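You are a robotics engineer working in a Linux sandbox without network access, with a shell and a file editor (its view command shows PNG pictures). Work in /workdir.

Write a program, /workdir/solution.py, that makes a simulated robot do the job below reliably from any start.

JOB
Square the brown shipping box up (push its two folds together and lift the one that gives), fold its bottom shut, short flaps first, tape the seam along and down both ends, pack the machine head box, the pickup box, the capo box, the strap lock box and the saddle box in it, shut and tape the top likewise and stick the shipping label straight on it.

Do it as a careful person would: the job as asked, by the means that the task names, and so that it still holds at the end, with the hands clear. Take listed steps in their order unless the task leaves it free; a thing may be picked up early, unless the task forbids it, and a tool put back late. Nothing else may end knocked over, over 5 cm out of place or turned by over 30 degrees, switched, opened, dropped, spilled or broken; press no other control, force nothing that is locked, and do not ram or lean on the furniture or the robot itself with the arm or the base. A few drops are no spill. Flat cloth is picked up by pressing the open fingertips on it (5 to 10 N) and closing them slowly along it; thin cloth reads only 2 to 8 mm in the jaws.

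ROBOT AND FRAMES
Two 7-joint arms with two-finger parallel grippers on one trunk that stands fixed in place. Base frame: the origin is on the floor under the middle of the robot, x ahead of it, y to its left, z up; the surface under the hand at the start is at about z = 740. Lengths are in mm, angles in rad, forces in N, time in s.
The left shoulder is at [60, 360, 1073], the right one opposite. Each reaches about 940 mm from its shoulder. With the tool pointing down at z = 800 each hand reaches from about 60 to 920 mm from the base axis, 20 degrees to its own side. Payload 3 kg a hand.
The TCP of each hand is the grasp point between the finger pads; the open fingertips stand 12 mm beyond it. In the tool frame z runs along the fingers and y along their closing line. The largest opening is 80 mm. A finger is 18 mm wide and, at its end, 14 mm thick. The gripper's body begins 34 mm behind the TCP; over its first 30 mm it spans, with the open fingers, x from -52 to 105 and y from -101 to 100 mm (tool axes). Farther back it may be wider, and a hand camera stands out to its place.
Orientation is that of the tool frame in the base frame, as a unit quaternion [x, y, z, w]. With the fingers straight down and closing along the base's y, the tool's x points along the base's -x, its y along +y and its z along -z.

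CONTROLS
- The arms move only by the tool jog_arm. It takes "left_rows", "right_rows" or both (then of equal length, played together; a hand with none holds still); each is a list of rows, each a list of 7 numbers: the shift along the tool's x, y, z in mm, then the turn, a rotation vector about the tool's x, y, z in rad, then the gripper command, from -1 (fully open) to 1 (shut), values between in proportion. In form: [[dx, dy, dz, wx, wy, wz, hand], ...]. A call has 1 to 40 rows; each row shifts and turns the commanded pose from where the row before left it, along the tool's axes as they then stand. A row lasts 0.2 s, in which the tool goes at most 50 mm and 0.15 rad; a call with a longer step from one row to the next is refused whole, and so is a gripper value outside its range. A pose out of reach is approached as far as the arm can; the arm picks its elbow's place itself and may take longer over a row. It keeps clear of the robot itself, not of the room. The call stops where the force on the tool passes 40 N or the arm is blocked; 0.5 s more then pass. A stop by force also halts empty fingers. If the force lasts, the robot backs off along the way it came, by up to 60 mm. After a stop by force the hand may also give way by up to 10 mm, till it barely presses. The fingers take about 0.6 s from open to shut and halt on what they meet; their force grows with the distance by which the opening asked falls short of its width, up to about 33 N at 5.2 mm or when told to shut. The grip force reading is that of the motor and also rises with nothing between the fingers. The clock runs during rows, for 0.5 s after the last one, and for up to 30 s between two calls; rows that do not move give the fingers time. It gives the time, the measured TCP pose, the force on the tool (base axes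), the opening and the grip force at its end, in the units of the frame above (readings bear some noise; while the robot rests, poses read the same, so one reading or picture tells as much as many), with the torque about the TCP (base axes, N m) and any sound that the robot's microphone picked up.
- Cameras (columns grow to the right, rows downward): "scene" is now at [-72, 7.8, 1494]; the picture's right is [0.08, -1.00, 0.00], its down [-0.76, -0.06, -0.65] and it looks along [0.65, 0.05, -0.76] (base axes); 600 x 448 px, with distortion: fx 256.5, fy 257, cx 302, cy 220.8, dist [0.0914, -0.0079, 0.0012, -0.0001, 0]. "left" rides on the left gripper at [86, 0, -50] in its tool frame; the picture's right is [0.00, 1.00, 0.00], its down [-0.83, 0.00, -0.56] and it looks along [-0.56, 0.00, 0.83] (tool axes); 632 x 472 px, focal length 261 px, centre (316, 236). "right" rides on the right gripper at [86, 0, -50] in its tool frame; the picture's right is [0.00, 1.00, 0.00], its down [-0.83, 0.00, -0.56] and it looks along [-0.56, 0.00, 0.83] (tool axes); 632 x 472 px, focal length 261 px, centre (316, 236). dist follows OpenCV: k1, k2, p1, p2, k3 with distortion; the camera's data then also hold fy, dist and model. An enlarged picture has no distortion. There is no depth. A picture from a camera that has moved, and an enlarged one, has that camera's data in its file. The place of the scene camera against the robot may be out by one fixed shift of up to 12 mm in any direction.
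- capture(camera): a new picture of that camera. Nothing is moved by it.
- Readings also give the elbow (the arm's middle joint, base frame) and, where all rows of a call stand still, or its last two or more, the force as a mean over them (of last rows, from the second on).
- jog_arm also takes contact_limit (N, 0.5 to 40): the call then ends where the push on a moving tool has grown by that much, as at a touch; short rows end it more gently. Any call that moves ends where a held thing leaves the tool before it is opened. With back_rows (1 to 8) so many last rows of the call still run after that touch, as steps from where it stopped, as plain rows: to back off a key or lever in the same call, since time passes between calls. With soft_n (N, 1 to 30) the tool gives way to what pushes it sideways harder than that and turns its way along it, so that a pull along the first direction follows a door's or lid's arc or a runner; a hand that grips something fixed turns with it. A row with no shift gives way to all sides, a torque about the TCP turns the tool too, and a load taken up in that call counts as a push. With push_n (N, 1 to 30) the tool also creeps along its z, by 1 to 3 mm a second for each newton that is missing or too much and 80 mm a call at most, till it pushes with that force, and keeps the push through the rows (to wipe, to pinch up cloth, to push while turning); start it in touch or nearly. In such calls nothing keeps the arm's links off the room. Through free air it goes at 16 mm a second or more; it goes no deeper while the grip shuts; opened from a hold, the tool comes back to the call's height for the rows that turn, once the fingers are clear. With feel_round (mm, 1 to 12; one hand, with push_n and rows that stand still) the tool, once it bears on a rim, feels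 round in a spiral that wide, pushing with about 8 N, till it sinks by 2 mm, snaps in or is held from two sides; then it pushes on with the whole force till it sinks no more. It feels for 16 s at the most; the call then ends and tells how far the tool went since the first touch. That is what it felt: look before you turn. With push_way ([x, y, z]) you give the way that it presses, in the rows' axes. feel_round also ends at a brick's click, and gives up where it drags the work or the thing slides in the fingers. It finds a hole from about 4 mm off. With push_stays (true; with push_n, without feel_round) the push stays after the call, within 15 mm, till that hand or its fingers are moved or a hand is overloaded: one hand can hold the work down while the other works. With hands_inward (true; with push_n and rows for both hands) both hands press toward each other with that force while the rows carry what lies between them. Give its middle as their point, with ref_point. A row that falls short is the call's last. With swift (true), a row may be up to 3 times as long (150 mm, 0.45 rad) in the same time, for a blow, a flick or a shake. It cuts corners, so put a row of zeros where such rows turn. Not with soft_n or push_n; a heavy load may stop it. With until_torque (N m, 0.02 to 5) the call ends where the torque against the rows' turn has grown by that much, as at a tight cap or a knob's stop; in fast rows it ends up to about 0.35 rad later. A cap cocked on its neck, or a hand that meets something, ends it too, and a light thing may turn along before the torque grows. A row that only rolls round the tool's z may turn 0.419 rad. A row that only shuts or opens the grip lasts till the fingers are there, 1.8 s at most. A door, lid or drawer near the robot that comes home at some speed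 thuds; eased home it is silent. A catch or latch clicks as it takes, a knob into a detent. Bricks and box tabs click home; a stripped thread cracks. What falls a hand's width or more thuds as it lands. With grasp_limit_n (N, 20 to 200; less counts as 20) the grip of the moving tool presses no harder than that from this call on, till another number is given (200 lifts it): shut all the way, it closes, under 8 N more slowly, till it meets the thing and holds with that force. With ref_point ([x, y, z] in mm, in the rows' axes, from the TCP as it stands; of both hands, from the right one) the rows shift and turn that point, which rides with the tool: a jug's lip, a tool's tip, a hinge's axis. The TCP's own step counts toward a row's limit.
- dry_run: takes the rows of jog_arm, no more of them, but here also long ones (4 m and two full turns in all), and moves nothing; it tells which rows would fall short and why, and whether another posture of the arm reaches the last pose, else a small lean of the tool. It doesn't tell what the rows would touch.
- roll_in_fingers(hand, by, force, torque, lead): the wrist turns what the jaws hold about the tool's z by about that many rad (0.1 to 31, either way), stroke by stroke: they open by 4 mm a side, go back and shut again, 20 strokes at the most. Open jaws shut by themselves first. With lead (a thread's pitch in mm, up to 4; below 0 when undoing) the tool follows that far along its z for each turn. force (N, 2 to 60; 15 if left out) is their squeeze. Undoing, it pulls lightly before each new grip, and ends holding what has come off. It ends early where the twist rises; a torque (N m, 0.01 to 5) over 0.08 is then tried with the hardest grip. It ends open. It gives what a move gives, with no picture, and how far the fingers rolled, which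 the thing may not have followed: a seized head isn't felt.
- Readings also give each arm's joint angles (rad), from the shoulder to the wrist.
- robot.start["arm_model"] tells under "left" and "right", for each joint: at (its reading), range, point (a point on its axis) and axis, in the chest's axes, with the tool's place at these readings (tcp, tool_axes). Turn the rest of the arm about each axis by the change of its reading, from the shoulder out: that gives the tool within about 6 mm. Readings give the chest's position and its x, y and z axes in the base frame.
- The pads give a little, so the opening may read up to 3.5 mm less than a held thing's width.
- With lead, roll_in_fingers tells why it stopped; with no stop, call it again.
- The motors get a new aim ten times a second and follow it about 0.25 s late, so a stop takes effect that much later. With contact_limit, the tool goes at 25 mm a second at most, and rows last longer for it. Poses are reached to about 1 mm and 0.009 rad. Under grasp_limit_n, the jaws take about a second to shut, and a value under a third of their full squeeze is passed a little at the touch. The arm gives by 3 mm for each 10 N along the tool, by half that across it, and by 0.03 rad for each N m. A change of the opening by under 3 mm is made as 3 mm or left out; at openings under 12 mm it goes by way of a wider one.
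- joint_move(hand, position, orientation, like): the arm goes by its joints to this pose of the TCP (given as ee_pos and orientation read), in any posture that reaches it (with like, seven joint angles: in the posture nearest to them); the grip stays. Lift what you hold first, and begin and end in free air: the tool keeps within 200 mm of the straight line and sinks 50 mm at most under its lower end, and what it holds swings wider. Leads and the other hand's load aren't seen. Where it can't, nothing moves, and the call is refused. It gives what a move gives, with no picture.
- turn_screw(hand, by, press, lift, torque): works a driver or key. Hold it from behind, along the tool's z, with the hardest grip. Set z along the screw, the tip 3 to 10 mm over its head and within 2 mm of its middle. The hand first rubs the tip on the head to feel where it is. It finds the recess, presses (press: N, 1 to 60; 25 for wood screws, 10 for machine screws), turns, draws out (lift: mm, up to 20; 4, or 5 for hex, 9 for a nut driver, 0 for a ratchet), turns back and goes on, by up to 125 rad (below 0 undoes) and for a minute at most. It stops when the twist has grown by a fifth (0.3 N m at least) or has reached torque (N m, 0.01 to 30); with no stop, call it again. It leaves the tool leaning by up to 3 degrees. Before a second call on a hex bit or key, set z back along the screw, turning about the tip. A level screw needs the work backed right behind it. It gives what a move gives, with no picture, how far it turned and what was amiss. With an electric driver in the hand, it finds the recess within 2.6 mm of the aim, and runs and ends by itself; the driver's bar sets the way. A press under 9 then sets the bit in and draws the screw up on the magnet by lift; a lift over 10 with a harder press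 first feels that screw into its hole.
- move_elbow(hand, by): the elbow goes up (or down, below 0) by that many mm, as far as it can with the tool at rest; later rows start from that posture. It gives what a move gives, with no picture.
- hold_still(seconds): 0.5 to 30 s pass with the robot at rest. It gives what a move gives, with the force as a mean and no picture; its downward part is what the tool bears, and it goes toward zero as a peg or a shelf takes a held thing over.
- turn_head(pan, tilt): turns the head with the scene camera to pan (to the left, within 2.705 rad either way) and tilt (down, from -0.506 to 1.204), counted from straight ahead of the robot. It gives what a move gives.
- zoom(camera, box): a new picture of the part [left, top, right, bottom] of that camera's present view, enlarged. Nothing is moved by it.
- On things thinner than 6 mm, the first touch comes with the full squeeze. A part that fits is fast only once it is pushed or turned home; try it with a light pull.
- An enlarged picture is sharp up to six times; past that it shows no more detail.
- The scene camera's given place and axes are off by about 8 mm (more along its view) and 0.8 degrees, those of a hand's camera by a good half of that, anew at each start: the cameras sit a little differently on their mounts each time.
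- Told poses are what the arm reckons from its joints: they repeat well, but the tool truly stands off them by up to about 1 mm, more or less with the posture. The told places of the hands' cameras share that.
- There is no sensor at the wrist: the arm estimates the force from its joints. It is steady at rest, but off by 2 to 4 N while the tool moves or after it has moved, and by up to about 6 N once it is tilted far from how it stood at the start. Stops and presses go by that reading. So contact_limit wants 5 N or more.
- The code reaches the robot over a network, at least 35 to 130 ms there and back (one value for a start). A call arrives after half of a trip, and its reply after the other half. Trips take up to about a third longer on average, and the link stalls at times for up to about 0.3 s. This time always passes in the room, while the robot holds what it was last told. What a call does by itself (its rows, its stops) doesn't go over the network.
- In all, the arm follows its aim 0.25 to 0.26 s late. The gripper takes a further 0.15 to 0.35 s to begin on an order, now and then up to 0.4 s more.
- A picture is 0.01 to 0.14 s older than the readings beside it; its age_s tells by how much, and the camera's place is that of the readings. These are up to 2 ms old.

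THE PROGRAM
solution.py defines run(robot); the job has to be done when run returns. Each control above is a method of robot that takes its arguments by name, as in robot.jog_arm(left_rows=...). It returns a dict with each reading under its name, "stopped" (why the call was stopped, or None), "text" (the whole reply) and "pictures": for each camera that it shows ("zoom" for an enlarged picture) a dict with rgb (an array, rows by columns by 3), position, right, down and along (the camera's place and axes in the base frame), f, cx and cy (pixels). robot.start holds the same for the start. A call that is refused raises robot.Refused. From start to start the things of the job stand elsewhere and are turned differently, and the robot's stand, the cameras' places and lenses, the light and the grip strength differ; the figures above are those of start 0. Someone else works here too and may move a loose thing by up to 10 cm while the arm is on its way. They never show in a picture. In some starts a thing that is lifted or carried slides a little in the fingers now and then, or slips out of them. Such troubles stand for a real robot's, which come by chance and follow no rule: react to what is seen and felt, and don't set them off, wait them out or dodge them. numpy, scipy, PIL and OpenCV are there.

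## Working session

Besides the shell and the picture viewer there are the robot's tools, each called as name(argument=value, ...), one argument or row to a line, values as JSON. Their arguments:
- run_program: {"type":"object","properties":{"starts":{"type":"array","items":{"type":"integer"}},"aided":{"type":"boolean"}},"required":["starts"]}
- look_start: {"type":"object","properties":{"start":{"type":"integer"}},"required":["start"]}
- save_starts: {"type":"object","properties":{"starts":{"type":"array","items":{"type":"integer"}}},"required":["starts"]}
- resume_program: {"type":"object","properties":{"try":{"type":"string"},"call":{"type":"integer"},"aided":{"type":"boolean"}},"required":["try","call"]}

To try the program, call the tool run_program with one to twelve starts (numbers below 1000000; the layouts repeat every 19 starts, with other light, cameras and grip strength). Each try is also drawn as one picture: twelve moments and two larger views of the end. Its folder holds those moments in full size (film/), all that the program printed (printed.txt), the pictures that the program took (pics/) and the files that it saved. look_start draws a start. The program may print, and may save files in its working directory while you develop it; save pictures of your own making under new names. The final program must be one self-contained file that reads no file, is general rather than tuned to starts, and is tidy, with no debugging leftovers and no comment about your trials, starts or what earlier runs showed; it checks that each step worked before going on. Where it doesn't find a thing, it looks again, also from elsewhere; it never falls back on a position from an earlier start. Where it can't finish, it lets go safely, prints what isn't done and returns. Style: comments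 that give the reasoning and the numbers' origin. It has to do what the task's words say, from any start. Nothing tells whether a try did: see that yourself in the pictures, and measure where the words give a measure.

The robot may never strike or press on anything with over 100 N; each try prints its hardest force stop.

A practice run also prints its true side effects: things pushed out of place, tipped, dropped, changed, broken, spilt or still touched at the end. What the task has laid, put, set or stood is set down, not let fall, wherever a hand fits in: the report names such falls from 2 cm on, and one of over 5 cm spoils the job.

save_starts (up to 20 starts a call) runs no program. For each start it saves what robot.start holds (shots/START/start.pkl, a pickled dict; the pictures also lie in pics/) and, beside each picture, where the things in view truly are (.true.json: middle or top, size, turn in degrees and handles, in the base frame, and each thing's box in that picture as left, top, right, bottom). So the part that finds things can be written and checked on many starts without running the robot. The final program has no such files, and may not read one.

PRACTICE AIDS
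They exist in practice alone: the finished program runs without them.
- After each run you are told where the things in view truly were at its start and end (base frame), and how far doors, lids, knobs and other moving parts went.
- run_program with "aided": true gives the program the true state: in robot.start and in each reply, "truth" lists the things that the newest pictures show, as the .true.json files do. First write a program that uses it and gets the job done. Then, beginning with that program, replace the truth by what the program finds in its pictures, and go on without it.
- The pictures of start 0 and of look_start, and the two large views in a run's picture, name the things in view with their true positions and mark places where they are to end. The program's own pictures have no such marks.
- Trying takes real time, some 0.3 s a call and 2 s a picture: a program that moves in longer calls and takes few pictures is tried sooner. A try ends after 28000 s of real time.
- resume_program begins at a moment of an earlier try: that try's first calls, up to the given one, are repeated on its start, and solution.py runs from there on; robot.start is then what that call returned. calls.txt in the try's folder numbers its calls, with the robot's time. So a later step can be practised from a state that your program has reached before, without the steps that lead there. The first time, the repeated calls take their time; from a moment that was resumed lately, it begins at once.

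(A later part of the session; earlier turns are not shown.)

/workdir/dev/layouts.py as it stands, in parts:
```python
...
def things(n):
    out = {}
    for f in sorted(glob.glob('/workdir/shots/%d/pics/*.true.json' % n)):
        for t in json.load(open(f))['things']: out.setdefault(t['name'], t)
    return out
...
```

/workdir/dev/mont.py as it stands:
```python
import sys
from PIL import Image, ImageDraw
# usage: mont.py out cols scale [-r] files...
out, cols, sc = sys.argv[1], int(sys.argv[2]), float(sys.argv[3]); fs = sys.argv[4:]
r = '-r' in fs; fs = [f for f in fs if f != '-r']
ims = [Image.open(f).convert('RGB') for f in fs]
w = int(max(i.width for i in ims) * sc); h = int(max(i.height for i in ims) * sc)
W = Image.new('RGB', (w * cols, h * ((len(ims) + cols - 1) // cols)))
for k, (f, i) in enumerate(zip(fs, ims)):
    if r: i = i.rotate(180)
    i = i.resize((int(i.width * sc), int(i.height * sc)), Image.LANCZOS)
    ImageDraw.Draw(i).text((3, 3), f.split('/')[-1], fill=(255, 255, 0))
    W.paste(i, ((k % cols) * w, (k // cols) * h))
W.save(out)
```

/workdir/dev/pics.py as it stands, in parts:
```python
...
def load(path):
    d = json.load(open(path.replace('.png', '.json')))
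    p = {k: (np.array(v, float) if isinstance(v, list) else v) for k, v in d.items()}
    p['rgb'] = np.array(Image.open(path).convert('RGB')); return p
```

```bash
cd /workdir; for f in dbg common off kin layouts pics x_sq e4 e8 e10 e12; do echo "#### $f"; cat dev/$f.py; done
```

```text
#### dbg

# ---- development helpers
import json, time
np.set_printoptions(precision=1, suppress=True, linewidth=170)
def tr(r, name):
    for t in r.get('truth', []):
        if t['name'] == name: return t
def boxstate(r):
    out = []
    for t in r.get('truth', []):
        n = t['name']
        if n == 'brown shipping box': out.append('BOX %s y%s t%s' % (t['centre'], t['yaw'], t['tilt']))
        elif n.startswith('brown shipping box ') and 'now' in t and 'back wall' not in n and abs(t['now']) > 2.5: out.append(''.join(w[0] for w in n.split()[3:]) + ':%g' % t['now'])
    return ' '.join(sorted(out))
def show(g, tag='', hands=HANDS, box=True):
    r = g.reply
    print('%5.0f %-10s' % (r['clock'], tag), ' | '.join('%s %s F%s w%.1f' % (h[0], np.round(g.pose(h)[0]).astype(int), g.force(h), r[h + '_grip_width']) for h in hands), boxstate(r) if box else '')
class Spy:
    """prints what the replies say beyond the readings"""
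    def __init__(s, robot): s.robot = robot; s.start = robot.start; s.Refused = robot.Refused; s.n = 0; s.lastj = robot.start
    def __getattr__(s, name):
        f = getattr(s.robot, name)
        def call(**kw):
            try: r = f(**kw)
            except s.Refused as e:
                print('   REFUSED', name, str(e)[:300], *([np.round(s.lastj[kw['hand'] + '_joint angles'], 2).tolist(), np.round(kw['like'], 2).tolist(), np.round(kw['position'])] if name == 'joint_move' else [])); raise
            s.n += 1; s.last = r
            if 'left_joint angles' in r: s.lastj = r
            if 'clock' in r:
                extra = [l for l in r['text'].split('\n') if not (l.split(':')[0] in r and l.startswith(('left', 'right', 'clock', 'chest', 'head', 'stops so far')))]
                if extra: print('   NOTE #%d' % s.n, name, extra)
                if name == 'joint_move':
                    d = np.abs(np.array(r[kw['hand'] + '_joint angles']) - kw['like']).max()
                    if d > 0.08: print('   posture off by %.2f' % d)
            return r
        return call
def cap(g, cam):
    r = g.robot.capture(camera=cam); g.reply = dict(g.reply, truth=r.get('truth', []))
    return r['pictures'][cam]
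def project0(pic, P):
    d = np.atleast_2d(np.asarray(P, float)) - pic['position']
    z = d @ pic['along']; x = d @ pic['right'] / z; y = d @ pic['down'] / z
    k = 1 + (x*x + y*y) * pic['dist'][0] if pic.get('dist') is not None else 1
    return np.column_stack([pic['cx'] + pic['f'] * x * k, pic['cy'] + pic.get('fy', pic['f']) * y * k])
def zoom_at(g, cam, pic, P, half):
    u, v = project0(pic, P)[0]; H, W = pic['rgb'].shape[:2]
    u = np.clip(u, half, W - half); v = np.clip(v, half * .75, H - half * .75)
    return g.robot.zoom(camera=cam, box=[int(b) for b in (u - half, v - half * .75, u + half, v + half * .75)])['pictures']['zoom']
def eye_pose(eye, target, up):
    a = unit(np.asarray(target, float) - eye)
    R = frame(a, up) @ frame([-0.56, 0, 0.83], X).T
    return tool_at(eye, R, [86., 0, -50])
def room_from_truth(g, things):
    for t in things:
        if 'size' in t and 'centre' in t and 'shipping box' not in t['name'].replace('shipping box leaflet', ''):
            g.room.things[t['name']] = ((np.array(t['centre'], float), rot(Z, t['yaw'])), np.array(t['size']) / 2.)
import pickle, os
def resumed(robot, start=6, wall=545.):
    s0 = pickle.load(open('/workdir/shots/%d/start.pkl' % start, 'rb'))
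    sp = Spy(robot); sp.start = dict(robot.start)
    for k in ('arm_model', 'chest position'): sp.start.setdefault(k, s0[k])
    g = Rig(sp); g.room.wall = (np.array([0, wall, 0]), -Y)
    for h in HANDS:
        if robot.start[h + '_finger_force'] > 8: g.jaws[h] = 0
    room_from_truth(g, json.load(open('/workdir/shots/%d/pics/000_scene.true.json' % start))['things'])
    return g
def look(g, hand, eye, target, ups=(X, -X, Y, -Y), half=None):
    best = None
    for up in ups:
        a = unit(np.asarray(target, float) - eye)
        if abs(a @ up) > 0.95: continue
        pose = eye_pose(np.asarray(eye, float), target, up)
        spare, tracks = g.planner.choose({hand: [pose]}, g.joints(), None)
        if tracks is not None:
            w = spare - 0.2 * np.abs(tracks[hand][0] - g.joints()[hand]).sum()
            if best is None or w > best[0]: best = (w, pose, tracks)
    if best is None: print('no view', eye); return
    g.enter({hand: [best[1]]}, best[2]); pic = cap(g, hand)
    if half: return zoom_at(g, hand, pic, target, half)
    return pic
def why(g, paths, touch=(), stay=()):
    P = g.planner; now = g.joints()
    dense, legs = densify({h: [p[0]] + list(p) for h, p in paths.items()}, 30, 0.12)
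    best = {}
    for h in paths:
        arm = P.arms[h]; Q = now[h][None] if h in stay else arm.postures(dense[h][0], now[h], P.rng)
        if not len(Q): print('   why', h, 'first pose unreachable'); continue
        T, res = arm.follow(Q, dense[h])
        cl = np.array([P.clearance(h, t, touch).min() for t in T])
        for i in np.argsort(-np.minimum(res, cl / ARM_GAP - 1))[:2]:
            t = T[i]; c, r, link = arm.balls(t, touch is None); k = int(np.argmin(P.clearance(h, t, touch)))
            parts = {'top': (c[k, :, 2] - g.room.top - r)[link >= 2].min(), 'wall': ((c[k] - g.room.wall[0]) @ g.room.wall[1] - r)[link >= 2].min()}
            for n, (pose, half) in g.room.things.items():
                out = np.abs(local(pose, c[k])) - half; gp = np.linalg.norm(np.maximum(out, 0), axis=-1) + np.minimum(out.max(-1), 0) - r
                gp = gp[(link >= 2) & ((link < 7) | (n not in (touch or ())))]; parts[n] = gp.min()
            n = min(parts, key=parts.get); m = np.minimum(t - arm.low, arm.high - t); j = np.unravel_index(m.argmin(), m.shape)
            print('   why', h, 'reserve %.1f (joint %d margin %.2f at wp %d) clearance %.0f at wp %d, nearest %s %.0f' % (res[i], j[1] + 1, m.min(), legs[j[0]] - 1, cl[i], legs[k] - 1, n, parts[n]), np.round(t[0], 1))
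            best.setdefault(h, t)
    n = len(legs); pair = [best.get(h, np.tile(now[h], (n, 1))) for h in HANDS]
    m = P.mutual(*pair, False); print('   why mutual %.0f at wp %d' % (m.min(), legs[int(m.argmin())] - 1))
_ready = Rig.ready
def ready_why(g, paths, touch=(), stay=()):
    try: _ready(g, paths, touch, stay)
    except Failed as e:
        if 'no posture' in str(e): why(g, paths, touch, stay)
        raise
Rig.ready = ready_why
#### common
ROLLER = np.array([-188.5, -33, -4])
GUNLOAD = [(-188, -33, -4, 30), (-83, 26, -4, 60), (-140, -10, -4, 35), (50, 0, -4, 20), (95, 0, -4, 20)]
def boxpose(g, top=1013):
    cap(g, 'scene')
    a, b = (np.array(tr(g.reply, 'brown shipping box %s bottom flap' % k)['pivot']) for k in ('front', 'back'))
    M = (a + b) / 2 * [1, 1, 0]; ax = np.array(tr(g.reply, 'brown shipping box front bottom flap')['axis']) * [1, 1, 0]
    u = unit(ax) * np.sign(ax[0]); v = np.cross(Z, u)
    carton(g, M, u, top); print('box', M, heading(u)); return M, u, v
def carton(g, M, u, top):
    g.room.things['carton'] = ((M + (740 + top) / 2 * Z, frame(Z, u)), np.array([119, 90, (top - 740) / 2]))
def gunpose(p, u, beta):
    """roller centre at p, travel -u; beta = nose ahead of the handle"""
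    t, n = -u, -Z
    gx = cos(beta) * n + sin(beta) * t; gy = -cos(beta) * t + sin(beta) * n
    return tool_at(p, np.column_stack([-gx, gy, np.cross(-gx, gy)]), ROLLER)
GRIP = {'pose': None}
def set_grip(g, x, z, pitch, flip=False):
    """tool pose in the gun frame (origin at roller centre)"""
    R = rot(Y, -pitch) @ frame(-Z, X if flip else -X)
    GRIP['pose'] = (np.array([x - 141.5, 33., z - 769.]), R)
    inv = inverse(GRIP['pose'])
    g.planner.arms['right'].load = [(*place(inv, np.array(c) - [141.5, -50.5, 0]), r) for c, r in (((141.5, -50.5, 0), 30), ((36, 8.5, 0), 62), ((95, -25, 0), 38), ((-95, -17.5, 0), 20), ((-140, -17.5, 0), 20))]
    return inv[0]
def gunpose(p, u, beta):
    t, n = -u, -Z
    gx = cos(beta) * n + sin(beta) * t; gy = -cos(beta) * t + sin(beta) * n
    return compose((np.asarray(p, float), np.column_stack([gx, gy, np.cross(gx, gy)])), GRIP['pose'])
#### off
import pickle, json, time, sys
for f in ('src/a_geom.py', 'src/b_arm.py', 'src/c_rig.py', 'dev/dbg.py', 'dev/common.py'): exec(open('/workdir/' + f).read())
class Fake:
    def __init__(s, n): s.start = pickle.load(open('/workdir/shots/%d/start.pkl' % n, 'rb'))
def offline(n=6, things=False):
    g = Rig(Fake(n)); g.room.wall = (np.array([0, 545., 0]), -Y)
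    if things: room_from_truth(g, json.load(open('/workdir/shots/%d/pics/000_scene.true.json' % n))['things'])
    return g
#### kin
import sys, pickle; sys.path.insert(0,'/workdir/dev')
from base import *
def _rod(a, t):
    K = np.array([[0, -a[2], a[1]], [a[2], 0, -a[0]], [-a[1], a[0], 0]])
    return np.eye(3) + math.sin(t) * K + (1 - math.cos(t)) * K @ K
class Arm:
    def __init__(s, m, chest):
        s.at = np.array(m['at']); s.lim = np.array(m['range']); s.pt = np.array(m['point']) + chest
        s.ax = np.array([unit(a) for a in m['axis']]); s.tcp = np.array(m['tcp']) + chest
        s.R0 = Rot.from_matrix(np.array(m['tool_axes']).T).as_matrix()
    def fk(s, q):
        R = np.eye(3); t = np.zeros(3); P = np.empty((7, 3)); A = np.empty((7, 3))
        for i in range(7):
            P[i] = R @ s.pt[i] + t; A[i] = R @ s.ax[i]
            Ri = _rod(A[i], q[i] - s.at[i]); R = Ri @ R; t = Ri @ (t - P[i]) + P[i]
        return R @ s.tcp + t, R @ s.R0, P, A
    def jac(s, q):
        p, R, P, A = s.fk(q)
        return p, R, np.vstack([np.cross(A, p - P).T / 1000, A.T]), P, A
def load(start=6):
    d = pickle.load(open(f'/workdir/shots/{start}/start.pkl', 'rb'))
    return {h: Arm(d['arm_model'][h], np.array(d['chest position'])) for h in ('left', 'right')}, d
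if __name__ == '__main__':
    import glob
    np.set_printoptions(precision=2)
    arms, d = load()
    for f in sorted(glob.glob('/workdir/runs/*/joints.jsonl')):
      for l in open(f):
        h, q0, rows, q1, el = json.loads(l); a = arms[h]; q = np.array(q0); p, R, _, _ = a.fk(q)
        for r in rows:
            for k in range(2):
                p = p + R @ np.array(r[:3]) / 2; R = R @ Rot.from_rotvec(np.array(r[3:6]) / 2).as_matrix()
                for it in range(3):
                    pc, Rc, J, P, A = a.jac(q)
                    q = q + np.linalg.pinv(J) @ np.r_[(p - pc) / 1000, Rot.from_matrix(R @ Rc.T).as_rotvec()]
        J = a.jac(q)[2]; n = np.linalg.svd(J)[2][-1]; n = n * np.sign(n[0])
        print(h[0], len(rows), np.array(q1), 'null dev %.3f' % (n @ (np.array(q1) - q)), 'moved %.2f' % np.linalg.norm(np.array(q1) - q0), 'to home %.2f' % (n @ (a.at - np.array(q1))), 'to mid %.2f' % (n @ (a.lim.mean(1) - np.array(q1))))
#### layouts
import json, glob, numpy as np, cv2
def things(n):
    out = {}
    for f in sorted(glob.glob('/workdir/shots/%d/pics/*.true.json' % n)):
        for t in json.load(open(f))['things']: out.setdefault(t['name'], t)
    return out
if __name__ == '__main__':
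    S = 0.26; W, H = int(1200 * S), int(900 * S); tiles = []
    for n in range(19):
        T = things(n); im = np.full((H, W, 3), 255, np.uint8)
        px = lambda p: (int((620 - p[1]) * S), int((1080 - p[0]) * S))
        for x in range(200, 1100, 200): cv2.line(im, px((x, 620)), px((x, -580)), (225, 225, 225))
        for y in range(-400, 601, 200): cv2.line(im, px((0, y)), px((1100, y)), (225, 225, 225) if y else (170, 170, 170))
        for name, t in T.items():
            if 'size' not in t or 'yaw' not in t or 'inside' in name: continue
            c = np.array(t['centre'][:2], float); s = np.array(t['size'][:2]) / 2; a = np.radians(t['yaw']); R = np.array([[np.cos(a), -np.sin(a)], [np.sin(a), np.cos(a)]])
            if name == 'brown shipping box': c = c + R @ [86, 0]; s = np.array([201, 137])
            col = (0, 90, 160) if name == 'brown shipping box' else (0, 0, 255) if 'gun' in name else (0, 150, 0) if name.endswith(' box') else (255, 0, 0) if 'label' in name else (90, 90, 90)
            cv2.polylines(im, [np.array([px(c + R @ (s * k)) for k in ((1, 1), (1, -1), (-1, -1), (-1, 1))])], True, col)
            if 'gun' in name: cv2.circle(im, px(c + R @ [36, 8.5]), int(54 * S), col)
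        cv2.putText(im, str(n), (3, 14), 0, 0.5, (0, 0, 0)); cv2.rectangle(im, (0, 0), (W - 1, H - 1), (0, 0, 0)); tiles.append(im)
    tiles.append(tiles[0] * 0 + 255)
    cv2.imwrite('/tmp/m.png', np.vstack([np.hstack(tiles[i:i + 5]) for i in range(0, 20, 5)]))
#### pics
import json, numpy as np, cv2
from PIL import Image
def load(path):
    d = json.load(open(path.replace('.png', '.json')))
    p = {k: (np.array(v, float) if isinstance(v, list) else v) for k, v in d.items()}
    p['rgb'] = np.array(Image.open(path).convert('RGB')); return p
#### x_sq
def setup(robot, wall=545.):
    g = Rig(Spy(robot)); g.room.wall = (np.array([0, wall, 0]), -Y)
    room_from_truth(g, robot.start['truth']); return g
def square_paths(A, u):
    """A: left fold hinge; u: from left to right"""
    e = lambda a: cos(a) * u + sin(a) * Z
    RL = frame(-e(96), -u)
    EL = A - 3.6*Z + 3.4 * Z
    def left(d): return tool_at(EL + d * u, RL, [-9, 0, 12])
    def right(th, d):
        mu = float(np.interp(th, [40, 90], [10, 40])); nr = e(mu)
        RR = frame(-e(90 + mu), nr)
        # the left wall is kept off by the block of the left hand
        keep = 0
        for bx, bz in ((-52, -45), (-52, -82), (-45, -105), (-45, -160)):
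            b = place(left(0), [bx, 0, bz]) - A
            keep = max(keep, b @ u - min(b @ Z, 172 * sin(th)) * cos(th) / sin(th) + 3.6 / sin(th)) if th > 30 and (bz > -50 or th > 90) else keep
        keep = max(keep, 3.6 * sin(th - 6) - 0.5)
        C = A + (keep + 230) * u + 172 * e(th)
        return tool_at(C + 3.6 * max(sin(mu), cos(th - 90 - mu)) * nr - d * u, RR, [-9, 0, 5])
    return left, right
def square(g, A, u, top=98):
    left, right = square_paths(A, u)
    press = [(2, -6), (2, -2), (2, 0), (2, 2), (2, 4), (3, 4), (4, 4), (5, 4), (6, 4), (6, 6), (6, 8), (6, 9), (6, 9)]
    press += [(t, np.interp(t, [6, 20, 45], [9, 3, 1.5])) for t in list(range(8, 20, 2)) + list(range(20, top + 1, 3))]
    back = [(t, np.interp(t, [35, 45, top], [-8, 0, 1])) for t in range(top - 5, 34, -5)]
    L = [shifted(left(-6), 90 * Z), shifted(left(-6), 8 * Z)] + [left(d) for t, d in press] + [left(0) for _ in back]
    R = [shifted(right(2, -6), 90 * Z), shifted(right(2, -6), 8 * Z)] + [right(t, d) for t, d in press + back]
    L += [shifted(L[-1], 120 * Z)]; R += [shifted(R[-1], 60 * Z + 20 * u)]
    g.ready({'left': L, 'right': R})
    n = 2 + len(press)
    g.move({'left': L[:n], 'right': R[:n]}, jaws={'left': 40, 'right': 10}); show(g, 'squared')
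    g.move({'left': L[n:], 'right': R[n:]}); show(g, 'released')
#### e4
def run(robot):
    g = setup(robot); cap(g, 'scene')
    square(g, np.array([535, 286, 743.6]), -Y, top=101)
    cap(g, 'scene'); f = tr(g.reply, 'brown shipping box back bottom flap'); th = tr(g.reply, 'brown shipping box left wall')['now']
    H = np.array(f['pivot'], float); print(H, th)
    g.room.things['carton'] = ((np.array([535, H[1] + 60, 790]), np.eye(3)), np.array([137, 180, 50]))
    p0 = 20
    def at(Hh, a, back=0):   # a: pitch of the flap
        R = rot(Y, a) @ frame(X, -Y)
        return Hh - (66 + back) * R[:, 2], R
    H2 = np.array([590, -30, 740 + 86 + 101 + 0.5])
    grasp = at(H - 12 * Z, p0)
    path = [shifted(grasp, -50 * X + 60 * Z), shifted(grasp, -50 * X), grasp]
    hb = H[2] - 740
    for a in (20, 30, 45, 60, 75, 90):
        h = 187 * sin(a) + hb * cos(a) + 10
        Hh = H + (H2 - H) * (a - 20) / 70; Hh[2] = 740 + h
        path.append(at(Hh, a))
    path.append(at(H2, 90))
    g.ready({'right': path}, touch=['carton'])
    g.move({'right': path[1:3]}, jaws={'right': 60}); g.grip({'right': 0}); cap(g, 'scene'); show(g, 'gripped')
    for p in path[3:-1]: g.move({'right': [p]}, step=20, turn=0.08); show(g, 'turned', ['right'])
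    g.move({'right': path[-1:]}, step=5); cap(g, 'scene'); show(g, 'stood')
    for t in g.reply['truth']:
        if 'brown' in t['name'] and 'pivot' in t and 'top' not in t['name']: print(t['name'], t['pivot'], t['axis'])
    g.room.things['carton'] = ((np.array([510, 10, 877]), np.eye(3)), np.array([90, 180, 137]))
    # left short flap, when square: hinge along x at
    Hs = H2 + np.array([-1.8 - 86, 115, -3.6])
    def push(a, r, lam, out=0):
        d = cos(a) * Z - sin(a) * Y; n = cos(a) * Y + sin(a) * Z
        R = frame(-sin(lam) * Y - cos(lam) * Z, Z)
        edge = 9 if R[:, 0] @ n < 0 else -9
        return tool_at(Hs + r * d + (3.6 + out) * n, R, [edge, 0, 12])
    pre = [push(0, 45, 70, 170), push(0, 45, 70, 0)]
    fold = {a: push(a, min(45, 32 / max(sin(a), .01)), 70) for a in range(0, 106, 5)}
    g.ready({'left': pre + list(fold.values())}, touch=['carton'])
    g.move({'left': pre[1:]}, step=10, jaws={'left': 60}); show(g, 'at flap')
    a0 = 0
    for a1 in (20, 45, 70, 90, 105):
        g.move({'left': [fold[a] for a in range(a0, a1 + 1, 5)]}); g.rest(); show(g, 'fold %d' % a1)
        if a1 in (45, 90): cap(g, 'scene')
        if a1 in (45, 90, 105):
            g.move({'left': [fold[a] for a in range(a1, 9, -5)]}); g.rest(); show(g, 'back'); a0 = 10
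        else: a0 = a1
    g.move({'left': pre[:1]}); g.rest(5); cap(g, 'scene'); cap(g, 'left'); show(g, 'away')
#### e8
def run(robot):
    g = resumed(robot); cap(g, 'scene'); g.jaws['right'] = 0
    g.grip({'right': 50}); g.move({'right': [shifted(g.aim['right'], 70 * Z)]}); cap(g, 'scene'); show(g, 'released')
    fl = tr(g.reply, 'brown shipping box left bottom flap'); fr = tr(g.reply, 'brown shipping box right bottom flap'); th = tr(g.reply, 'brown shipping box left wall')['now']
    PL, PR = np.array(fl['pivot']), np.array(fr['pivot']); M0 = (PL + PR) / 2; M0[2] = 0; u0 = unit((PR - PL) * [1, 1, 0]); print(M0, u0, th)
    g.room.things['carton'] = ((M0 + 877 * Z, np.eye(3)), np.array([90, 190, 137]))
    M1 = np.array([535, 60, 0.]); u1 = -Y
    def both(M, u, th, z):
        w = rot(Z, th) @ u   # from A to D
        n = np.cross(w, Z)   # inward normal of the left wall
        return {'left': (M - 115 * u - 1.8 * n + z * Z, frame(-Z, -w)), 'right': (M + 115 * u + 1.8 * n + z * Z, frame(-Z, w))}
    zg = 740 + 270 - 22
    seq = [both(M0, u0, th, zg + 70), both(M0, u0, th, zg), both(M0, u0, th, zg + 6), both(M1, u1, th, zg + 6)] + [both(M1, u1, t, zg + 6) for t in (60, 90, 120, 145, 120, 90)] + [both(M1, u1, 90, zg), both(M1, u1, 90, zg + 70)]
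    P = lambda a, b: {h: [s[h] for s in seq[a:b]] for h in HANDS}
    g.ready(P(0, 99), touch=['carton'])
    g.move(P(1, 2), jaws={'left': 60, 'right': 60}); g.grip({'left': 0, 'right': 0}); cap(g, 'scene'); show(g, 'gripped')
    for k in range(2, 11):
        g.move(P(k, k + 1), step=20, turn=0.1); g.rest(); show(g, 'k%d' % k); print('      T', np.round(100 * np.array(g.reply['left_torque'])), np.round(100 * np.array(g.reply['right_torque'])))
    g.grip({'left': 60, 'right': 60}); show(g, 'let go'); g.move(P(11, 12)); g.rest(3); cap(g, 'scene'); show(g, 'up')
#### e10
def run(robot):
    g = resumed(robot); cap(g, 'scene')
    a, b = (np.array(tr(g.reply, 'brown shipping box %s bottom flap' % k)['pivot']) for k in ('front', 'back')); print(a, b)
    M = (a + b) / 2 * [1, 1, 0]; v = Y; u = X
    g.room.things['carton'] = ((M + 850 * Z, np.eye(3)), np.array([119, 90, 110]))
    def push(o, half, zh, a, r, lam, out=0, cam=1, side=0):
        d = cos(a) * Z - sin(a) * o; n = cos(a) * o + sin(a) * Z
        R = frame(-sin(lam) * o - cos(lam) * Z, cam * (Z * sin(lam) - o * cos(lam)))
        edge = 9 if R[:, 0] @ n < 0 else -9
        return tool_at(M + half * o + zh * Z + r * d + (3.6 + out) * n + side * u, R, [edge, 0, 12])
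    hold = lambda h, s=-8: tool_at(M - s * v + (927.1 + h) * Z, frame(-sin(20) * v - cos(20) * Z, -v), [-9, 0, 12])
    def A(a, back=0):
        o = -v; d = cos(a) * Z - sin(a) * o; n = cos(a) * o + sin(a) * Z
        R = frame(cos(15) * u - sin(15) * d, -d)
        return M + 86 * o + 927 * Z + 55 * d + 1.8 * n - 102 * u - back * R[:, 2], R
    v = unit((b - a) * [1, 1, 0]); u = np.cross(v, Z)
    L = [hold(150, -5), hold(60, -5), hold(0, -5)] + [hold(0, -5)] * 5
    R = [A(0, 50)] * 3 + [A(a) for a in (0, 20, 40, 58)] + [A(50, 50)]
    g.ready({'left': L, 'right': R}, touch=['carton'])
    g.move({'left': L[1:2], 'right': R[1:2]}, jaws={'left': 80, 'right': 40}); show(g, 'over')
    for h in (0, -3): g.move({'left': [hold(h, -5)]}, step=10); g.rest(); show(g, 'hold %d' % h, ['left'])
    g.move({'right': [A(0)]}, step=15); g.grip({'right': 0}); cap(g, 'scene'); show(g, 'gripped')
    for a in (20, 40, 58): g.move({'right': [A(a - 10), A(a)]}, step=10, turn=0.06); g.rest(); show(g, 'A %d' % a); print(100 * np.array(g.reply['right_torque']))
    cap(g, 'scene')
    g.move({'right': [A(45), A(35)]}); g.grip({'right': 25}); g.move({'right': [A(35, 50)]}); g.rest(); show(g, 'A back')
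    g.move({'left': [hold(150, -5)]}, step=20); g.rest(3); cap(g, 'scene'); show(g, 'H up')
    a, b = (np.array(tr(g.reply, 'brown shipping box %s bottom flap' % k)['pivot']) for k in ('front', 'back')); print(a, b)
    M = (a + b) / 2 * [1, 1, 0]
    P = lambda seq: {h: [s[h] for s in seq] for h in HANDS}
    B = lambda a, out=0: {h: push(o, 86, 927, a, np.interp(a, [0, 90], [62, 50]), 35, out, -1) for h, o in (('left', v), ('right', -v))}
    g.ready(P([B(0, 30)] + [B(a) for a in range(0, 91, 10)]), touch=['carton'])
    g.move(P([B(0, 5)]), jaws={'left': 0, 'right': 0})
    for a in range(5, 96, 5):
        g.move(P([B(a)]), step=5)
        if a in (10, 20, 30, 45, 60, 75, 90, 95): g.rest(); show(g, 'long %d' % a)
    cap(g, 'scene')
    g.move(P([B(a) for a in range(90, 19, -5)] + [B(20, 40)])); g.rest(); cap(g, 'scene'); show(g, 'back')
#### e12
def run(robot):
    g = resumed(robot); M, u, v = boxpose(g)
    R0 = g.pose('right'); hinge = M - 86 * v + 927 * Z
    def A(a, back=0):
        T = rot(u, -(a - 58)); p, R = hinge + T @ (R0[0] - hinge), T @ R0[1]
        return p - back * R[:, 2], R
    g.move({'left': [shifted(g.aim['left'], 130 * Z)]}, step=25)
    def B(vv, h): return (M + 35 * u + (vv - 40) * v + (927 + h + 12) * Z, frame(-Z, -u))
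    arc = [B(86 + 3.6 * cos(a) - 72 * sin(a), 72 * cos(a) + 3.6 * sin(a)) for a in (0, 10, 20, 30, 43)]
    path = [B(98, 110), B(98, 72)] + arc + [B(40, 4)]
    carton(g, M, u, 950)
    g.ready({'left': path}, touch=['carton'])
    g.move({'left': path[1:2]}, step=20)
    for p in arc: g.move({'left': [p]}, step=6); g.rest(); show(g, 'B')
    g.move({'left': [B(40, 30)]}, step=6); g.rest(); show(g, 'B 30')
    g.grip({'right': 12}); g.move({'right': [A(58, 50)]}, step=15); g.rest(); show(g, 'A free')
    for h in (10, 3.6, 0, -3): g.move({'left': [B(40, h)]}, step=6); g.rest(); show(g, 'hold %d' % h, ['left'])
    M, u, v = boxpose(g, 932)
    H = np.array([456, -237, 769.]); ax = rot(Z, 2) @ X
    grasp = (H + 45 * ax - 4 * Z, frame(-Z, -ax))
    path = [shifted(grasp, 80 * Z), grasp, shifted(grasp, 250 * Z)]
    g.grip({'right': 50})
    g.ready({'right': path}, touch=['red tape gun'])
    g.move({'right': path[1:2]}); g.grip({'right': 0}); g.move({'right': path[2:]}, step=25); show(g, 'gun', box=False)
    boxpose(g)
```

```bash
cd /workdir; for f in e18 e19 e21 e22 e23 e24; do echo "#### $f"; cat dev/$f.py; done; cat dev/last.sh; python3 - <<'E'
import json
d=json.load(open('shots/6/pics/000_scene.true.json'))
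print(json.dumps(d)[:3500])
E
```

```text
#### e18
def run(robot):
    g = resumed(robot); del g.room.things['red tape gun']; M, u, v = boxpose(g, 932)
    RO = set_grip(g, -47, 765, 19)
    E = M + 118.6 * u + 930.6 * Z
    wall = lambda d, out, beta=20: gunpose(E + (12 + out) * u - d * Z, u, beta)
    corner = lambda a, out, beta=20: gunpose(E + (12 + out) * (cos(a) * u + sin(a) * Z), u, beta)
    top = lambda s, out, beta=20: gunpose(E - s * u + (12 + out) * Z, u, beta)
    def st(tag, pic=False):
        g.rest(); r = g.reply; x = ''
        if pic:
            cap(g, 'scene'); t = tr(g.reply, 'brown shipping box right wall'); k = tr(g.reply, 'red tape gun')
            x = '%s gun %s' % (t and t['centre'], k and local(g.pose('right'), k['centre']))
        print('%-10s L%s R%s w%.1f T%s roller %s' % (tag, g.force('left'), g.force('right') + [0, 1.2, 3.6], g.opening('right'), np.round(np.array(r['right_torque']) * 100), place(g.pose('right'), RO) - E), x)
    st('start', True)
    for d in (45, 30, 15, 5): g.move({'right': [wall(d, -7)]}, step=5); st('up %d' % d, d in (30, 5))
    for a, o in ((20, -3), (45, 2), (70, 4), (90, 4)): g.move({'right': [corner(a, o, 20 - a / 6)]}, step=5); st('corner %d' % a, a == 90)
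    for s, o, b in ((8, 2, 0), (15, -2, -5), (30, -4, -10), (45, -4, -10)): g.move({'right': [top(s, o, b)]}, step=5); st('top %d' % s, s > 20)
    sc = cap(g, 'scene'); zoom_at(g, 'scene', sc, E, 45)
#### e19
def run(robot):
    g = resumed(robot); del g.room.things['red tape gun']; M, u, v = boxpose(g, 932)
    RO = set_grip(g, -50.5, 765, 19)
    E = M - 118.6 * u + 930.6 * Z
    wall = lambda d, out, beta=-50: gunpose(E - (12 + out) * u - d * Z, u, beta)
    corner = lambda a, out, beta=-50: gunpose(E + (12 + out) * (-sin(a) * u + cos(a) * Z), u, beta)
    top = lambda s, out, beta: gunpose(E + s * u + (12 + out) * Z, u, beta)
    sc = cap(g, 'scene')
    def st(tag, pic=False):
        g.rest(); r = g.reply; x = ''
        if pic:
            cap(g, 'scene'); k = tr(g.reply, 'red tape gun')
            x = '%s gun %s' % (boxstate(g.reply), k and local(g.pose('right'), k['centre']))
        print('%-10s L%s R%s w%.1f T%s roller %s' % (tag, g.force('left'), g.force('right') + [0, 1.2, 3.6], g.opening('right'), np.round(np.array(r['right_torque']) * 100), place(g.pose('right'), RO) - E), x)
    g.park('left')
    g.move({'right': [top(110, -3, -20)]}, step=10); st('top')
    g.move({'right': [top(15, -4, -35)]}, step=10); st('top', True)
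    hold = lambda s, h, lean=10: tool_at(M + s * u + (930.6 + h) * Z, frame(-sin(lean) * u - cos(lean) * Z, u), [9, 0, 12])
    path = [hold(60, 40), hold(60, -6)]
    g.ready({'left': path}, touch=['carton']); g.move({'left': path[1:]}, step=8); st('held')
    g.move({'right': [top(4, -4, -40), corner(20, 0, -42), corner(45, 2, -45), corner(70, 1, -48), wall(8, -2)]}, step=4); st('corner')
    g.move({'right': [wall(15, -7)]}, step=4); st('wall')
    g.move({'right': [wall(35, -7)]}, step=4); st('wall')
    g.move({'right': [wall(55, -7)]}, step=4); st('wall', True)
    def tip(beta, out):
        B = E - 55 * Z + 25 * Z - out * u
        p, R = gunpose(np.zeros(3), u, beta); G = compose((p, R), inverse(GRIP['pose']))
        return p + B - place(G, [-10.5, 25.5, 0]), R
    for b, o in ((-42, -3), (-35, -3), (-25, -3)): g.move({'right': [tip(b, o)]}, step=4, turn=0.04); st('tip %d' % b)
    g.move({'right': [tip(-25, 15)]}, step=4); st('off')
    g.move({'right': [tip(-25, 50)]}, step=6); st('off')
    g.move({'right': [shifted(g.aim['right'], -150 * Y + 60 * Z)]}, step=15); st('aside')
    zoom_at(g, 'scene', sc, E, 45)
#### e21
def plan(g):
    del g.room.things['red tape gun']; G = (np.array([548, -216, 769.]), rot(Z, 2))
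    g.room.things['roll'] = ((place(G, [50, 0, 0]), G[1]), np.array([95, 63, 29.])); g.room.things['handle'] = ((place(G, [-88, -17.5, 0]), G[1]), np.array([66, 12, 15.]))
    M = np.array([525, 60.5, 0]); u = rot(Z, -3.4) @ X; v = np.cross(Z, u); carton(g, M, u, 932)
    def clamp(side, roll, gap, z, pitch, dy=0):
        o = side * v; T = rot(v, roll); pt = pitch * cos(roll) * abs(cos(roll))
        R = T @ frame(-cos(pt) * o - sin(pt) * Z, -Z)
        return M + dy * Y + z * Z + (89.6 + gap + 12 * cos(pt) + 9 * abs(sin(pt))) * o + 12 * sin(pt) * (T @ Z), R
    P = lambda seq: {'left': [clamp(1, *s) for s in seq], 'right': [clamp(-1, *s) for s in seq]}
    for z, p0, p1, dy in ((878, 20, 26, 70), (878, 15, 25, 90), (875, 15, 20, 90), (880, 20, 30, 70)):
        z1 = 740 + 930.6 - z
        seq = [(0, 30, 930, p0), (0, 10, z, p0), (0, -3, z, p0), (0, -3, 940, p0)] + [(a, -3, 940, p0 if a < 90 else p1, dy * a / 180) for a in range(15, 181, 15)] + [(180, -3, z1, p1, dy), (180, 12, z1, p1, dy), (180, 30, 950, p1, dy)]
        spare, tracks = g.planner.choose(P(seq), g.joints(), ['carton']); print(z, p0, p1, dy, spare)
        if tracks is not None: break
    return P, seq, tracks
def run(robot):
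    g = resumed(robot); P, seq, tracks = plan(g)
    g.enter(P(seq), tracks)
    g.move(P(seq[1:2]), jaws={'left': 80, 'right': 80}); g.move(P(seq[2:3]), step=4); g.rest(); show(g, 'clamped')
    g.move(P(seq[3:4]), step=15); cap(g, 'scene'); show(g, 'up')
    g.move(P(seq[4:10])); g.rest(); cap(g, 'scene'); show(g, '90')
    g.move(P(seq[10:16])); g.rest(); cap(g, 'scene'); show(g, '180'); print(tr(g.reply, 'brown shipping box'))
    g.move(P(seq[16:17]), step=10); g.rest(); show(g, 'down')
    g.move(P(seq[17:]), step=10); cap(g, 'scene'); show(g, 'free')
    g.park('left'); g.park('right'); cap(g, 'scene')
    for t in g.reply['truth']:
        if 'shipping box' in t['name']: print({k: t[k] for k in t if k not in ('box', 'shut_open', 'moves', 'handles')})
#### e22
def run(robot):
    g = resumed(robot)
    M = np.array([525, 60.5, 0]); u = rot(Z, -3.4) @ X; v = np.cross(Z, u); carton(g, M, u, 932)
    def clamp(side, roll, gap, z, pitch, dy=0):
        o = side * v; T = rot(v, roll); pt = pitch * cos(roll) * abs(cos(roll))
        R = T @ frame(-cos(pt) * o - sin(pt) * Z, -Z)
        return M + dy * Y + z * Z + (89.6 + gap + 12 * cos(pt) + 9 * abs(sin(pt))) * o + 12 * sin(pt) * (T @ Z), R
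    P = lambda *seq: {'left': [clamp(1, *s) for s in seq], 'right': [clamp(-1, *s) for s in seq]}
    def st(tag):
        g.rest(); cap(g, 'scene'); t = [t for t in g.reply['truth'] if 'shipping box' in t['name'] and 'inside' not in t['name']]
        print(tag, 'L', g.pose('left')[0], g.force('left'), 'R', g.pose('right')[0], g.force('right'), [(k['name'][19:], k['centre'][2]) for k in t][:2])
    for pitch in (20, 8):
      for gap in (-3, -6):
        g.move(P((0, 10, 878, pitch))); st('free')
        g.move(P((0, gap, 878, pitch)), step=4); st('clamp %d %d' % (pitch, gap))
        g.move(P((0, gap, 884, pitch)), step=2); st('  +6')
        g.move(P((0, gap, 896, pitch)), step=3); st('  +18')
        g.move(P((0, gap, 878, pitch)), step=3); st('  0')
#### e23
def run(robot):
    g = resumed(robot)
    M = np.array([525, 60.5, 0]); u = rot(Z, -3.4) @ X; v = np.cross(Z, u); carton(g, M, u, 932)
    C = np.array([680, -380, 815.]); f = X
    del g.room.things['shipping label']; g.room.things['feeder'] = ((C + 26 * f - 38 * Z, np.eye(3)), np.array([55, 55, 37.]))
    def tips(p, pitch, f=f):
        R = frame(cos(pitch) * f - sin(pitch) * Z, np.cross(Z, f) * side)
        return tool_at(p, R, [0, 0, 12])
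    T0 = C - 43 * f
    def peel(s, a): return tips(T0 + (14 + s - (s + 14) * cos(a)) * f + (s + 14) * sin(a) * Z, 60)
    side = 1
    path = [shifted(tips(T0, 60), -40 * f + 60 * Z), shifted(tips(T0, 60), -40 * f), tips(T0, 60), peel(5, 35), peel(30, 50), peel(60, 60), peel(90, 60), shifted(peel(90, 60), 60 * Z)]
    g.ready({'right': path}, ['feeder'])
    look(g, 'left', [600, -130, 1000], C)
    def st(tag):
        g.rest(); pic = cap(g, 'left'); t = tr(g.reply, 'shipping label')
        print(tag, g.force('right'), g.opening('right'), t and {k: t[k] for k in ('centre', 'yaw', 'tilt', 'foot_top_z')})
        zoom_at(g, 'left', pic, g.pose('right')[0] + 30 * f - 20 * Z, 100)
    g.move({'right': path[1:2]}, jaws={'right': 30})
    g.move({'right': path[2:3]}, step=10); st('at')
    g.grip({'right': 0}); st('pinched')
    for k in (3, 4, 5, 6, 7): g.move({'right': [path[k]]}, step=4, turn=0.05); st('peel %d' % k)
#### e24
def run(robot):
    g = resumed(robot); g.jaws['right'] = 0
    M = np.array([525, 60.5, 0]); u = rot(Z, -3.4) @ X; v = np.cross(Z, u); carton(g, M, u, 932)
    del g.room.things['shipping label']; g.planner.arms['right'].load = [(0, 0, 60, 55), (0, 0, 95, 50)]
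    top = M + 931 * Z; f = u
    def lay(angles, pitch, lift=0):
        H = top + 57 * f + lift * Z - sum(28.5 * (cos(a) * f - sin(a) * Z) for a in angles)
        R = frame(cos(pitch) * f - sin(pitch) * Z, np.cross(Z, f))
        return tool_at(H, R, [0, 0, 12 + 13])
    path = [lay((56, 59, 60), 50, 70), lay((56, 59, 60), 50, 6), lay((56, 59, 60), 50, 0), lay((52, 42, 30), 55), lay((45, 25, 0), 60), lay((30, 0, 0), 62), lay((3, 0, 0), 65)]
    away = [shifted(path[-1], -8 * f - 3 * Z), shifted(path[-1], -35 * f + 3 * Z), shifted(path[-1], -45 * f + 70 * Z)]
    g.park('left'); g.ready({'right': path + away}, ['carton'])
    look(g, 'left', top + 230 * v + 110 * Z + 40 * u, top)
    def st(tag):
        g.rest(); pic = cap(g, 'left'); t = tr(g.reply, 'shipping label')
        print(tag, g.force('right'), g.opening('right'), t and {k: t[k] for k in ('centre', 'yaw', 'tilt', 'foot_top_z')})
        zoom_at(g, 'left', pic, top + 25 * Z, 110)
    for k in range(1, 7): g.move({'right': [path[k]]}, step=10 if k == 1 else 4, turn=0.05); st('lay %d' % k)
    g.grip({'right': 20}); st('open')
    for p in away: g.move({'right': [p]}, step=5); st('away')
#!/bin/bash
# last.sh N cols scale [pattern]: montage of the last N pictures of the latest run
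d=$(ls -d /workdir/runs/* | tail -n 1); python3 /workdir/dev/mont.py /tmp/m.png $2 $3 $(ls $d/pics/*${4}*.png | sort -V | tail -n $1)
{"time_s": 0.0, "things": [{"name": "brown shipping box", "centre": [535.0, 171.0, 742.0], "size": [230.0, 101.0, 4.0], "yaw": -90.0, "tilt": 0, "foot_top_z": [740.0, 743.0]}, {"name": "machine head box", "centre": [726.0, 376.0, 759.0], "size": [110.0, 50.0, 38.0], "yaw": -90.0, "tilt": 0, "foot_top_z": [740.0, 778.0], "box": [233, 193, 258, 206]}, {"name": "brown shipping box inside", "top": [490.0, 171.0, 829.0], "size": [218.0, 160.0], "yaw": -90.0}, {"name": "pickup box", "centre": [411.0, 440.0, 758.0], "size": [96.0, 48.0, 36.0], "yaw": -83.0, "tilt": 0, "foot_top_z": [740.0, 776.0], "box": [194, 241, 224, 257]}, {"name": "capo box", "centre": [594.0, 447.0, 754.0], "size": [90.0, 40.0, 28.0], "yaw": -87.0, "tilt": 0, "foot_top_z": [740.0, 768.0], "box": [212, 212, 235, 223]}, {"name": "strap lock box", "centre": [798.0, 248.0, 755.0], "size": [70.0, 42.0, 30.0], "yaw": -62.0, "tilt": 0, "foot_top_z": [740.0, 770.0], "box": [266, 186, 282, 198]}, {"name": "saddle box", "centre": [821.0, 36.0, 752.0], "size": [80.0, 44.0, 25.0], "yaw": -68.0, "tilt": 0, "foot_top_z": [740.0, 765.0], "box": [306, 186, 322, 197]}, {"name": "shipping label", "centre": [680.0, -380.0, 815.0], "size": [92.0, 114.0, 0.0], "yaw": -90.0, "tilt": 0, "foot_top_z": [814.0, 816.0], "box": [393, 197, 421, 215]}, {"name": "brown shipping box back wall", "centre": [535.0, -1.0, 752.0], "moves": "turns", "axis": [-1.0, 0.0, 0.0], "pivot": [535.0, -116.0, 750.0], "now": 178.0, "shut_open": [90.0, 0.0], "box": [291, 224, 346, 245]}, {"name": "red tape gun", "centre": [548.0, -216.0, 769.0], "size": [307.0, 125.0, 58.0], "yaw": 2.0, "tilt": 0, "foot_top_z": [740.0, 798.0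], "handles": [[456.0, -237.0, 769.0]], "box": [352, 204, 383, 265]}, {"name": "brown shipping box back bottom flap", "centre": [441.0, -1.0, 752.0], "handles": [[405.0, -38.0, 752.0]], "moves": "turns", "axis": [0.0, -1.0, 0.0], "pivot": [484.0, -1.0, 752.0], "now": 0.0, "shut_open": [90.0, 0.0], "box": [289, 241, 346, 263]}, {"name": "brown shipping box back top flap", "centre": [629.0, -1.0, 752.0], "handles": [[665.0, -1.0, 752.0]], "moves": "turns", "axis": [0.0, 1.0, 0.0], "pivot": [586.0, -1.0, 752.0], "now": 0.0, "shut_open": [90.0, 0.0], "box": [294, 210, 344, 227]}, {"name": "brown shipping box left bottom flap", "centre": [445.0, 200.0, 749.0], "handles": [[409.0, 172.0, 750.0]], "moves": "turns", "axis": [0.0, -1.0, 0.03], "pivot": [488.0, 200.0, 749.0], "now": 0.0, "shut_open": [90.0, 0.0], "box": [247, 238, 291, 258]}, {"name": "brown shipping box front bottom flap", "centre": [441.0, 171.0, 742.0], "handles": [[405.0, 208.0, 742.0]], "moves": "turns", "axis": [0.0, 1.0, 0.0], "pivot": [484.0, 171.0, 742.0], "now": 0.0, "shut_open": [90.0, 0.0], "box": [247, 243, 302, 261]}, {"name": "brown shipping box left wall", "centre": [535.0, 200.0, 749.0], "moves": "turns", "axis": [-1.0, 0.0, 0.0], "pivot": [535.0, 114.0, 750.0], "now": 2.0, "shut_open": [90.0, 0.0], "box": [252, 222, 294, 241]}, {"name": "brown shipping box front top flap", "centre": [629.0, 171.0, 742.0], "handles": [[665.0, 171.0, 742.0]], "moves": "turns", "axis": [0.0, -1.0, 0.0], "pivot": [586.0, 171.0, 742.0], "now": 0.0, "shut_open": [90.0, 0.0]}]}
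```

View /workdir/start0/pics/000_scene.png

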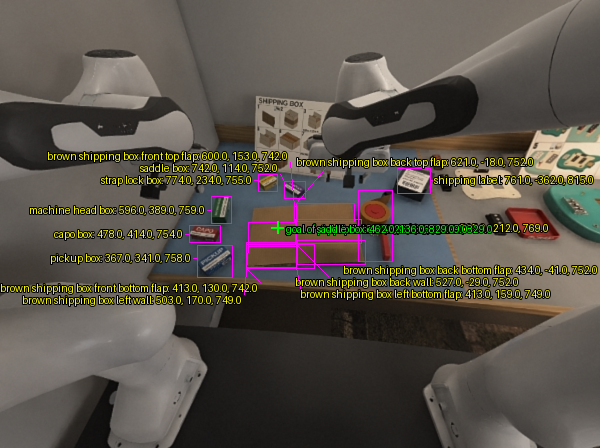

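```bash
cd /workdir; python3 dev/layouts.py; python3 - <<'E'
import sys; sys.path.insert(0,'dev')
from layouts import things
for n in range(19):
    T=things(n)
    print(n, ' '.join('%s(%d,%d,%d)'%(k.replace('brown shipping box','C').replace(' box','').replace('red tape ','').replace('shipping ','')[:7],t['centre'][0],t['centre'][1],t['yaw']) for k,t in T.items() if 'size' in t and 'centre' in t and 'yaw' in t))
print(things(0).keys())
E
```

```text
0 C(506,141,-83) machine(596,389,7) pickup(367,341,-40) capo(478,414,-96) strap l(774,234,-43) saddle(742,114,-127) label(761,-362,-118) gun(565,-212,-1)
1 C(463,150,-107) machine(660,321,85) pickup(325,374,-93) capo(446,464,168) strap l(560,340,90) saddle(460,362,95) label(696,-353,-79) leaflet(865,185,-107)
2 C(459,257,-100) machine(453,470,-93) pickup(362,564,108) capo(572,526,76) strap l(672,427,-145) saddle(748,289,-82) label(744,-273,-112) gun(512,-154,-5)
3 C(535,171,-90) machine(510,380,-86) pickup(407,358,89) capo(626,448,-21) strap l(722,413,-74) saddle(731,27,-78) label(680,-380,-90) gun(548,-216,2)
4 C(535,171,-90) machine(512,434,79) pickup(399,355,1) capo(590,375,-92) strap l(669,386,-107) saddle(809,172,-24) label(680,-380,-90) gun(548,-216,2)
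5 C(545,153,-111) machine(466,446,77) pickup(367,376,-101) capo(723,410,-135) strap l(613,436,-180) saddle(783,246,165) label(750,-375,-52) gun(602,-175,-2)
6 C(535,171,-90) machine(726,376,-90) pickup(411,440,-83) capo(594,447,-87) strap l(798,248,-62) saddle(821,36,-68) label(680,-380,-90) gun(548,-216,2)
7 C(535,171,-90) machine(717,415,73) pickup(402,385,135) capo(596,448,-57) strap l(803,151,128) saddle(788,-21,-13) label(680,-380,-90) gun(549,-216,2)
8 C(435,171,-90) machine(410,380,-86) pickup(304,435,163) capo(490,375,-92) strap l(706,172,-102) saddle(669,288,158) label(580,-380,-90) gun(448,-216,2)
9 C(412,186,-80) machine(425,393,63) pickup(297,440,-85) capo(703,165,151) strap l(638,311,-166) saddle(647,50,-29) label(691,-357,-65) gun(441,-238,17)
10 C(535,171,-90) machine(733,194,-51) pickup(531,372,-179) capo(585,459,119) strap l(734,356,-129) saddle(720,15,67) label(680,-380,-90) gun(549,-216,2)
11 C(418,205,-65) machine(504,436,-84) pickup(370,399,35) capo(705,399,84) strap l(655,276,-50) saddle(691,-63,75) label(489,-379,-111) gun(516,-208,5)
12 C(372,176,-91) machine(415,397,-90) pickup(320,425,25) capo(485,365,77) strap l(664,444,172) saddle(632,67,167) label(584,-415,-74) leaflet(875,124,-75) gun(428,-192,-3)
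13 C(497,162,-94) machine(616,475,23) pickup(463,466,-49) capo(633,337,42) strap l(793,187,-173) saddle(739,86,167) label(584,-392,-126) gun(565,-198,4)
14 C(535,171,-90) machine(510,380,-86) pickup(425,375,-89) capo(780,333,-160) strap l(599,457,-52) saddle(812,98,102) label(680,-380,-90) gun(549,-216,2)
15 C(466,166,-93) machine(476,439,-77) pickup(371,366,-82) capo(642,395,56) strap l(677,274,-104) saddle(728,151,-87) label(764,-322,-73) gun(531,-197,11)
16 C(597,217,-63) machine(630,425,-127) pickup(520,476,89) capo(788,535,16) strap l(733,437,74) saddle(832,309,115) label(894,-311,-117)
17 C(435,171,-90) machine(517,427,6) pickup(394,384,89) capo(661,376,-173) strap l(610,221,105) saddle(696,219,-55) label(580,-380,-90) gun(449,-216,2)
18 C(600,176,-78) machine(630,375,-90) pickup(488,454,-96) capo(729,457,81) strap l(829,322,126) saddle(867,140,34) label(901,-388,-92) gun(672,-199,17)
dict_keys(['brown shipping box', 'machine head box', 'brown shipping box inside', 'pickup box', 'capo box', 'strap lock box', 'saddle box', 'shipping label', 'brown shipping box back bottom flap', 'brown shipping box back wall', 'brown shipping box back top flap', 'red tape gun', 'brown shipping box front bottom flap', 'brown shipping box left bottom flap', 'brown shipping box left wall', 'brown shipping box front top flap'])
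```

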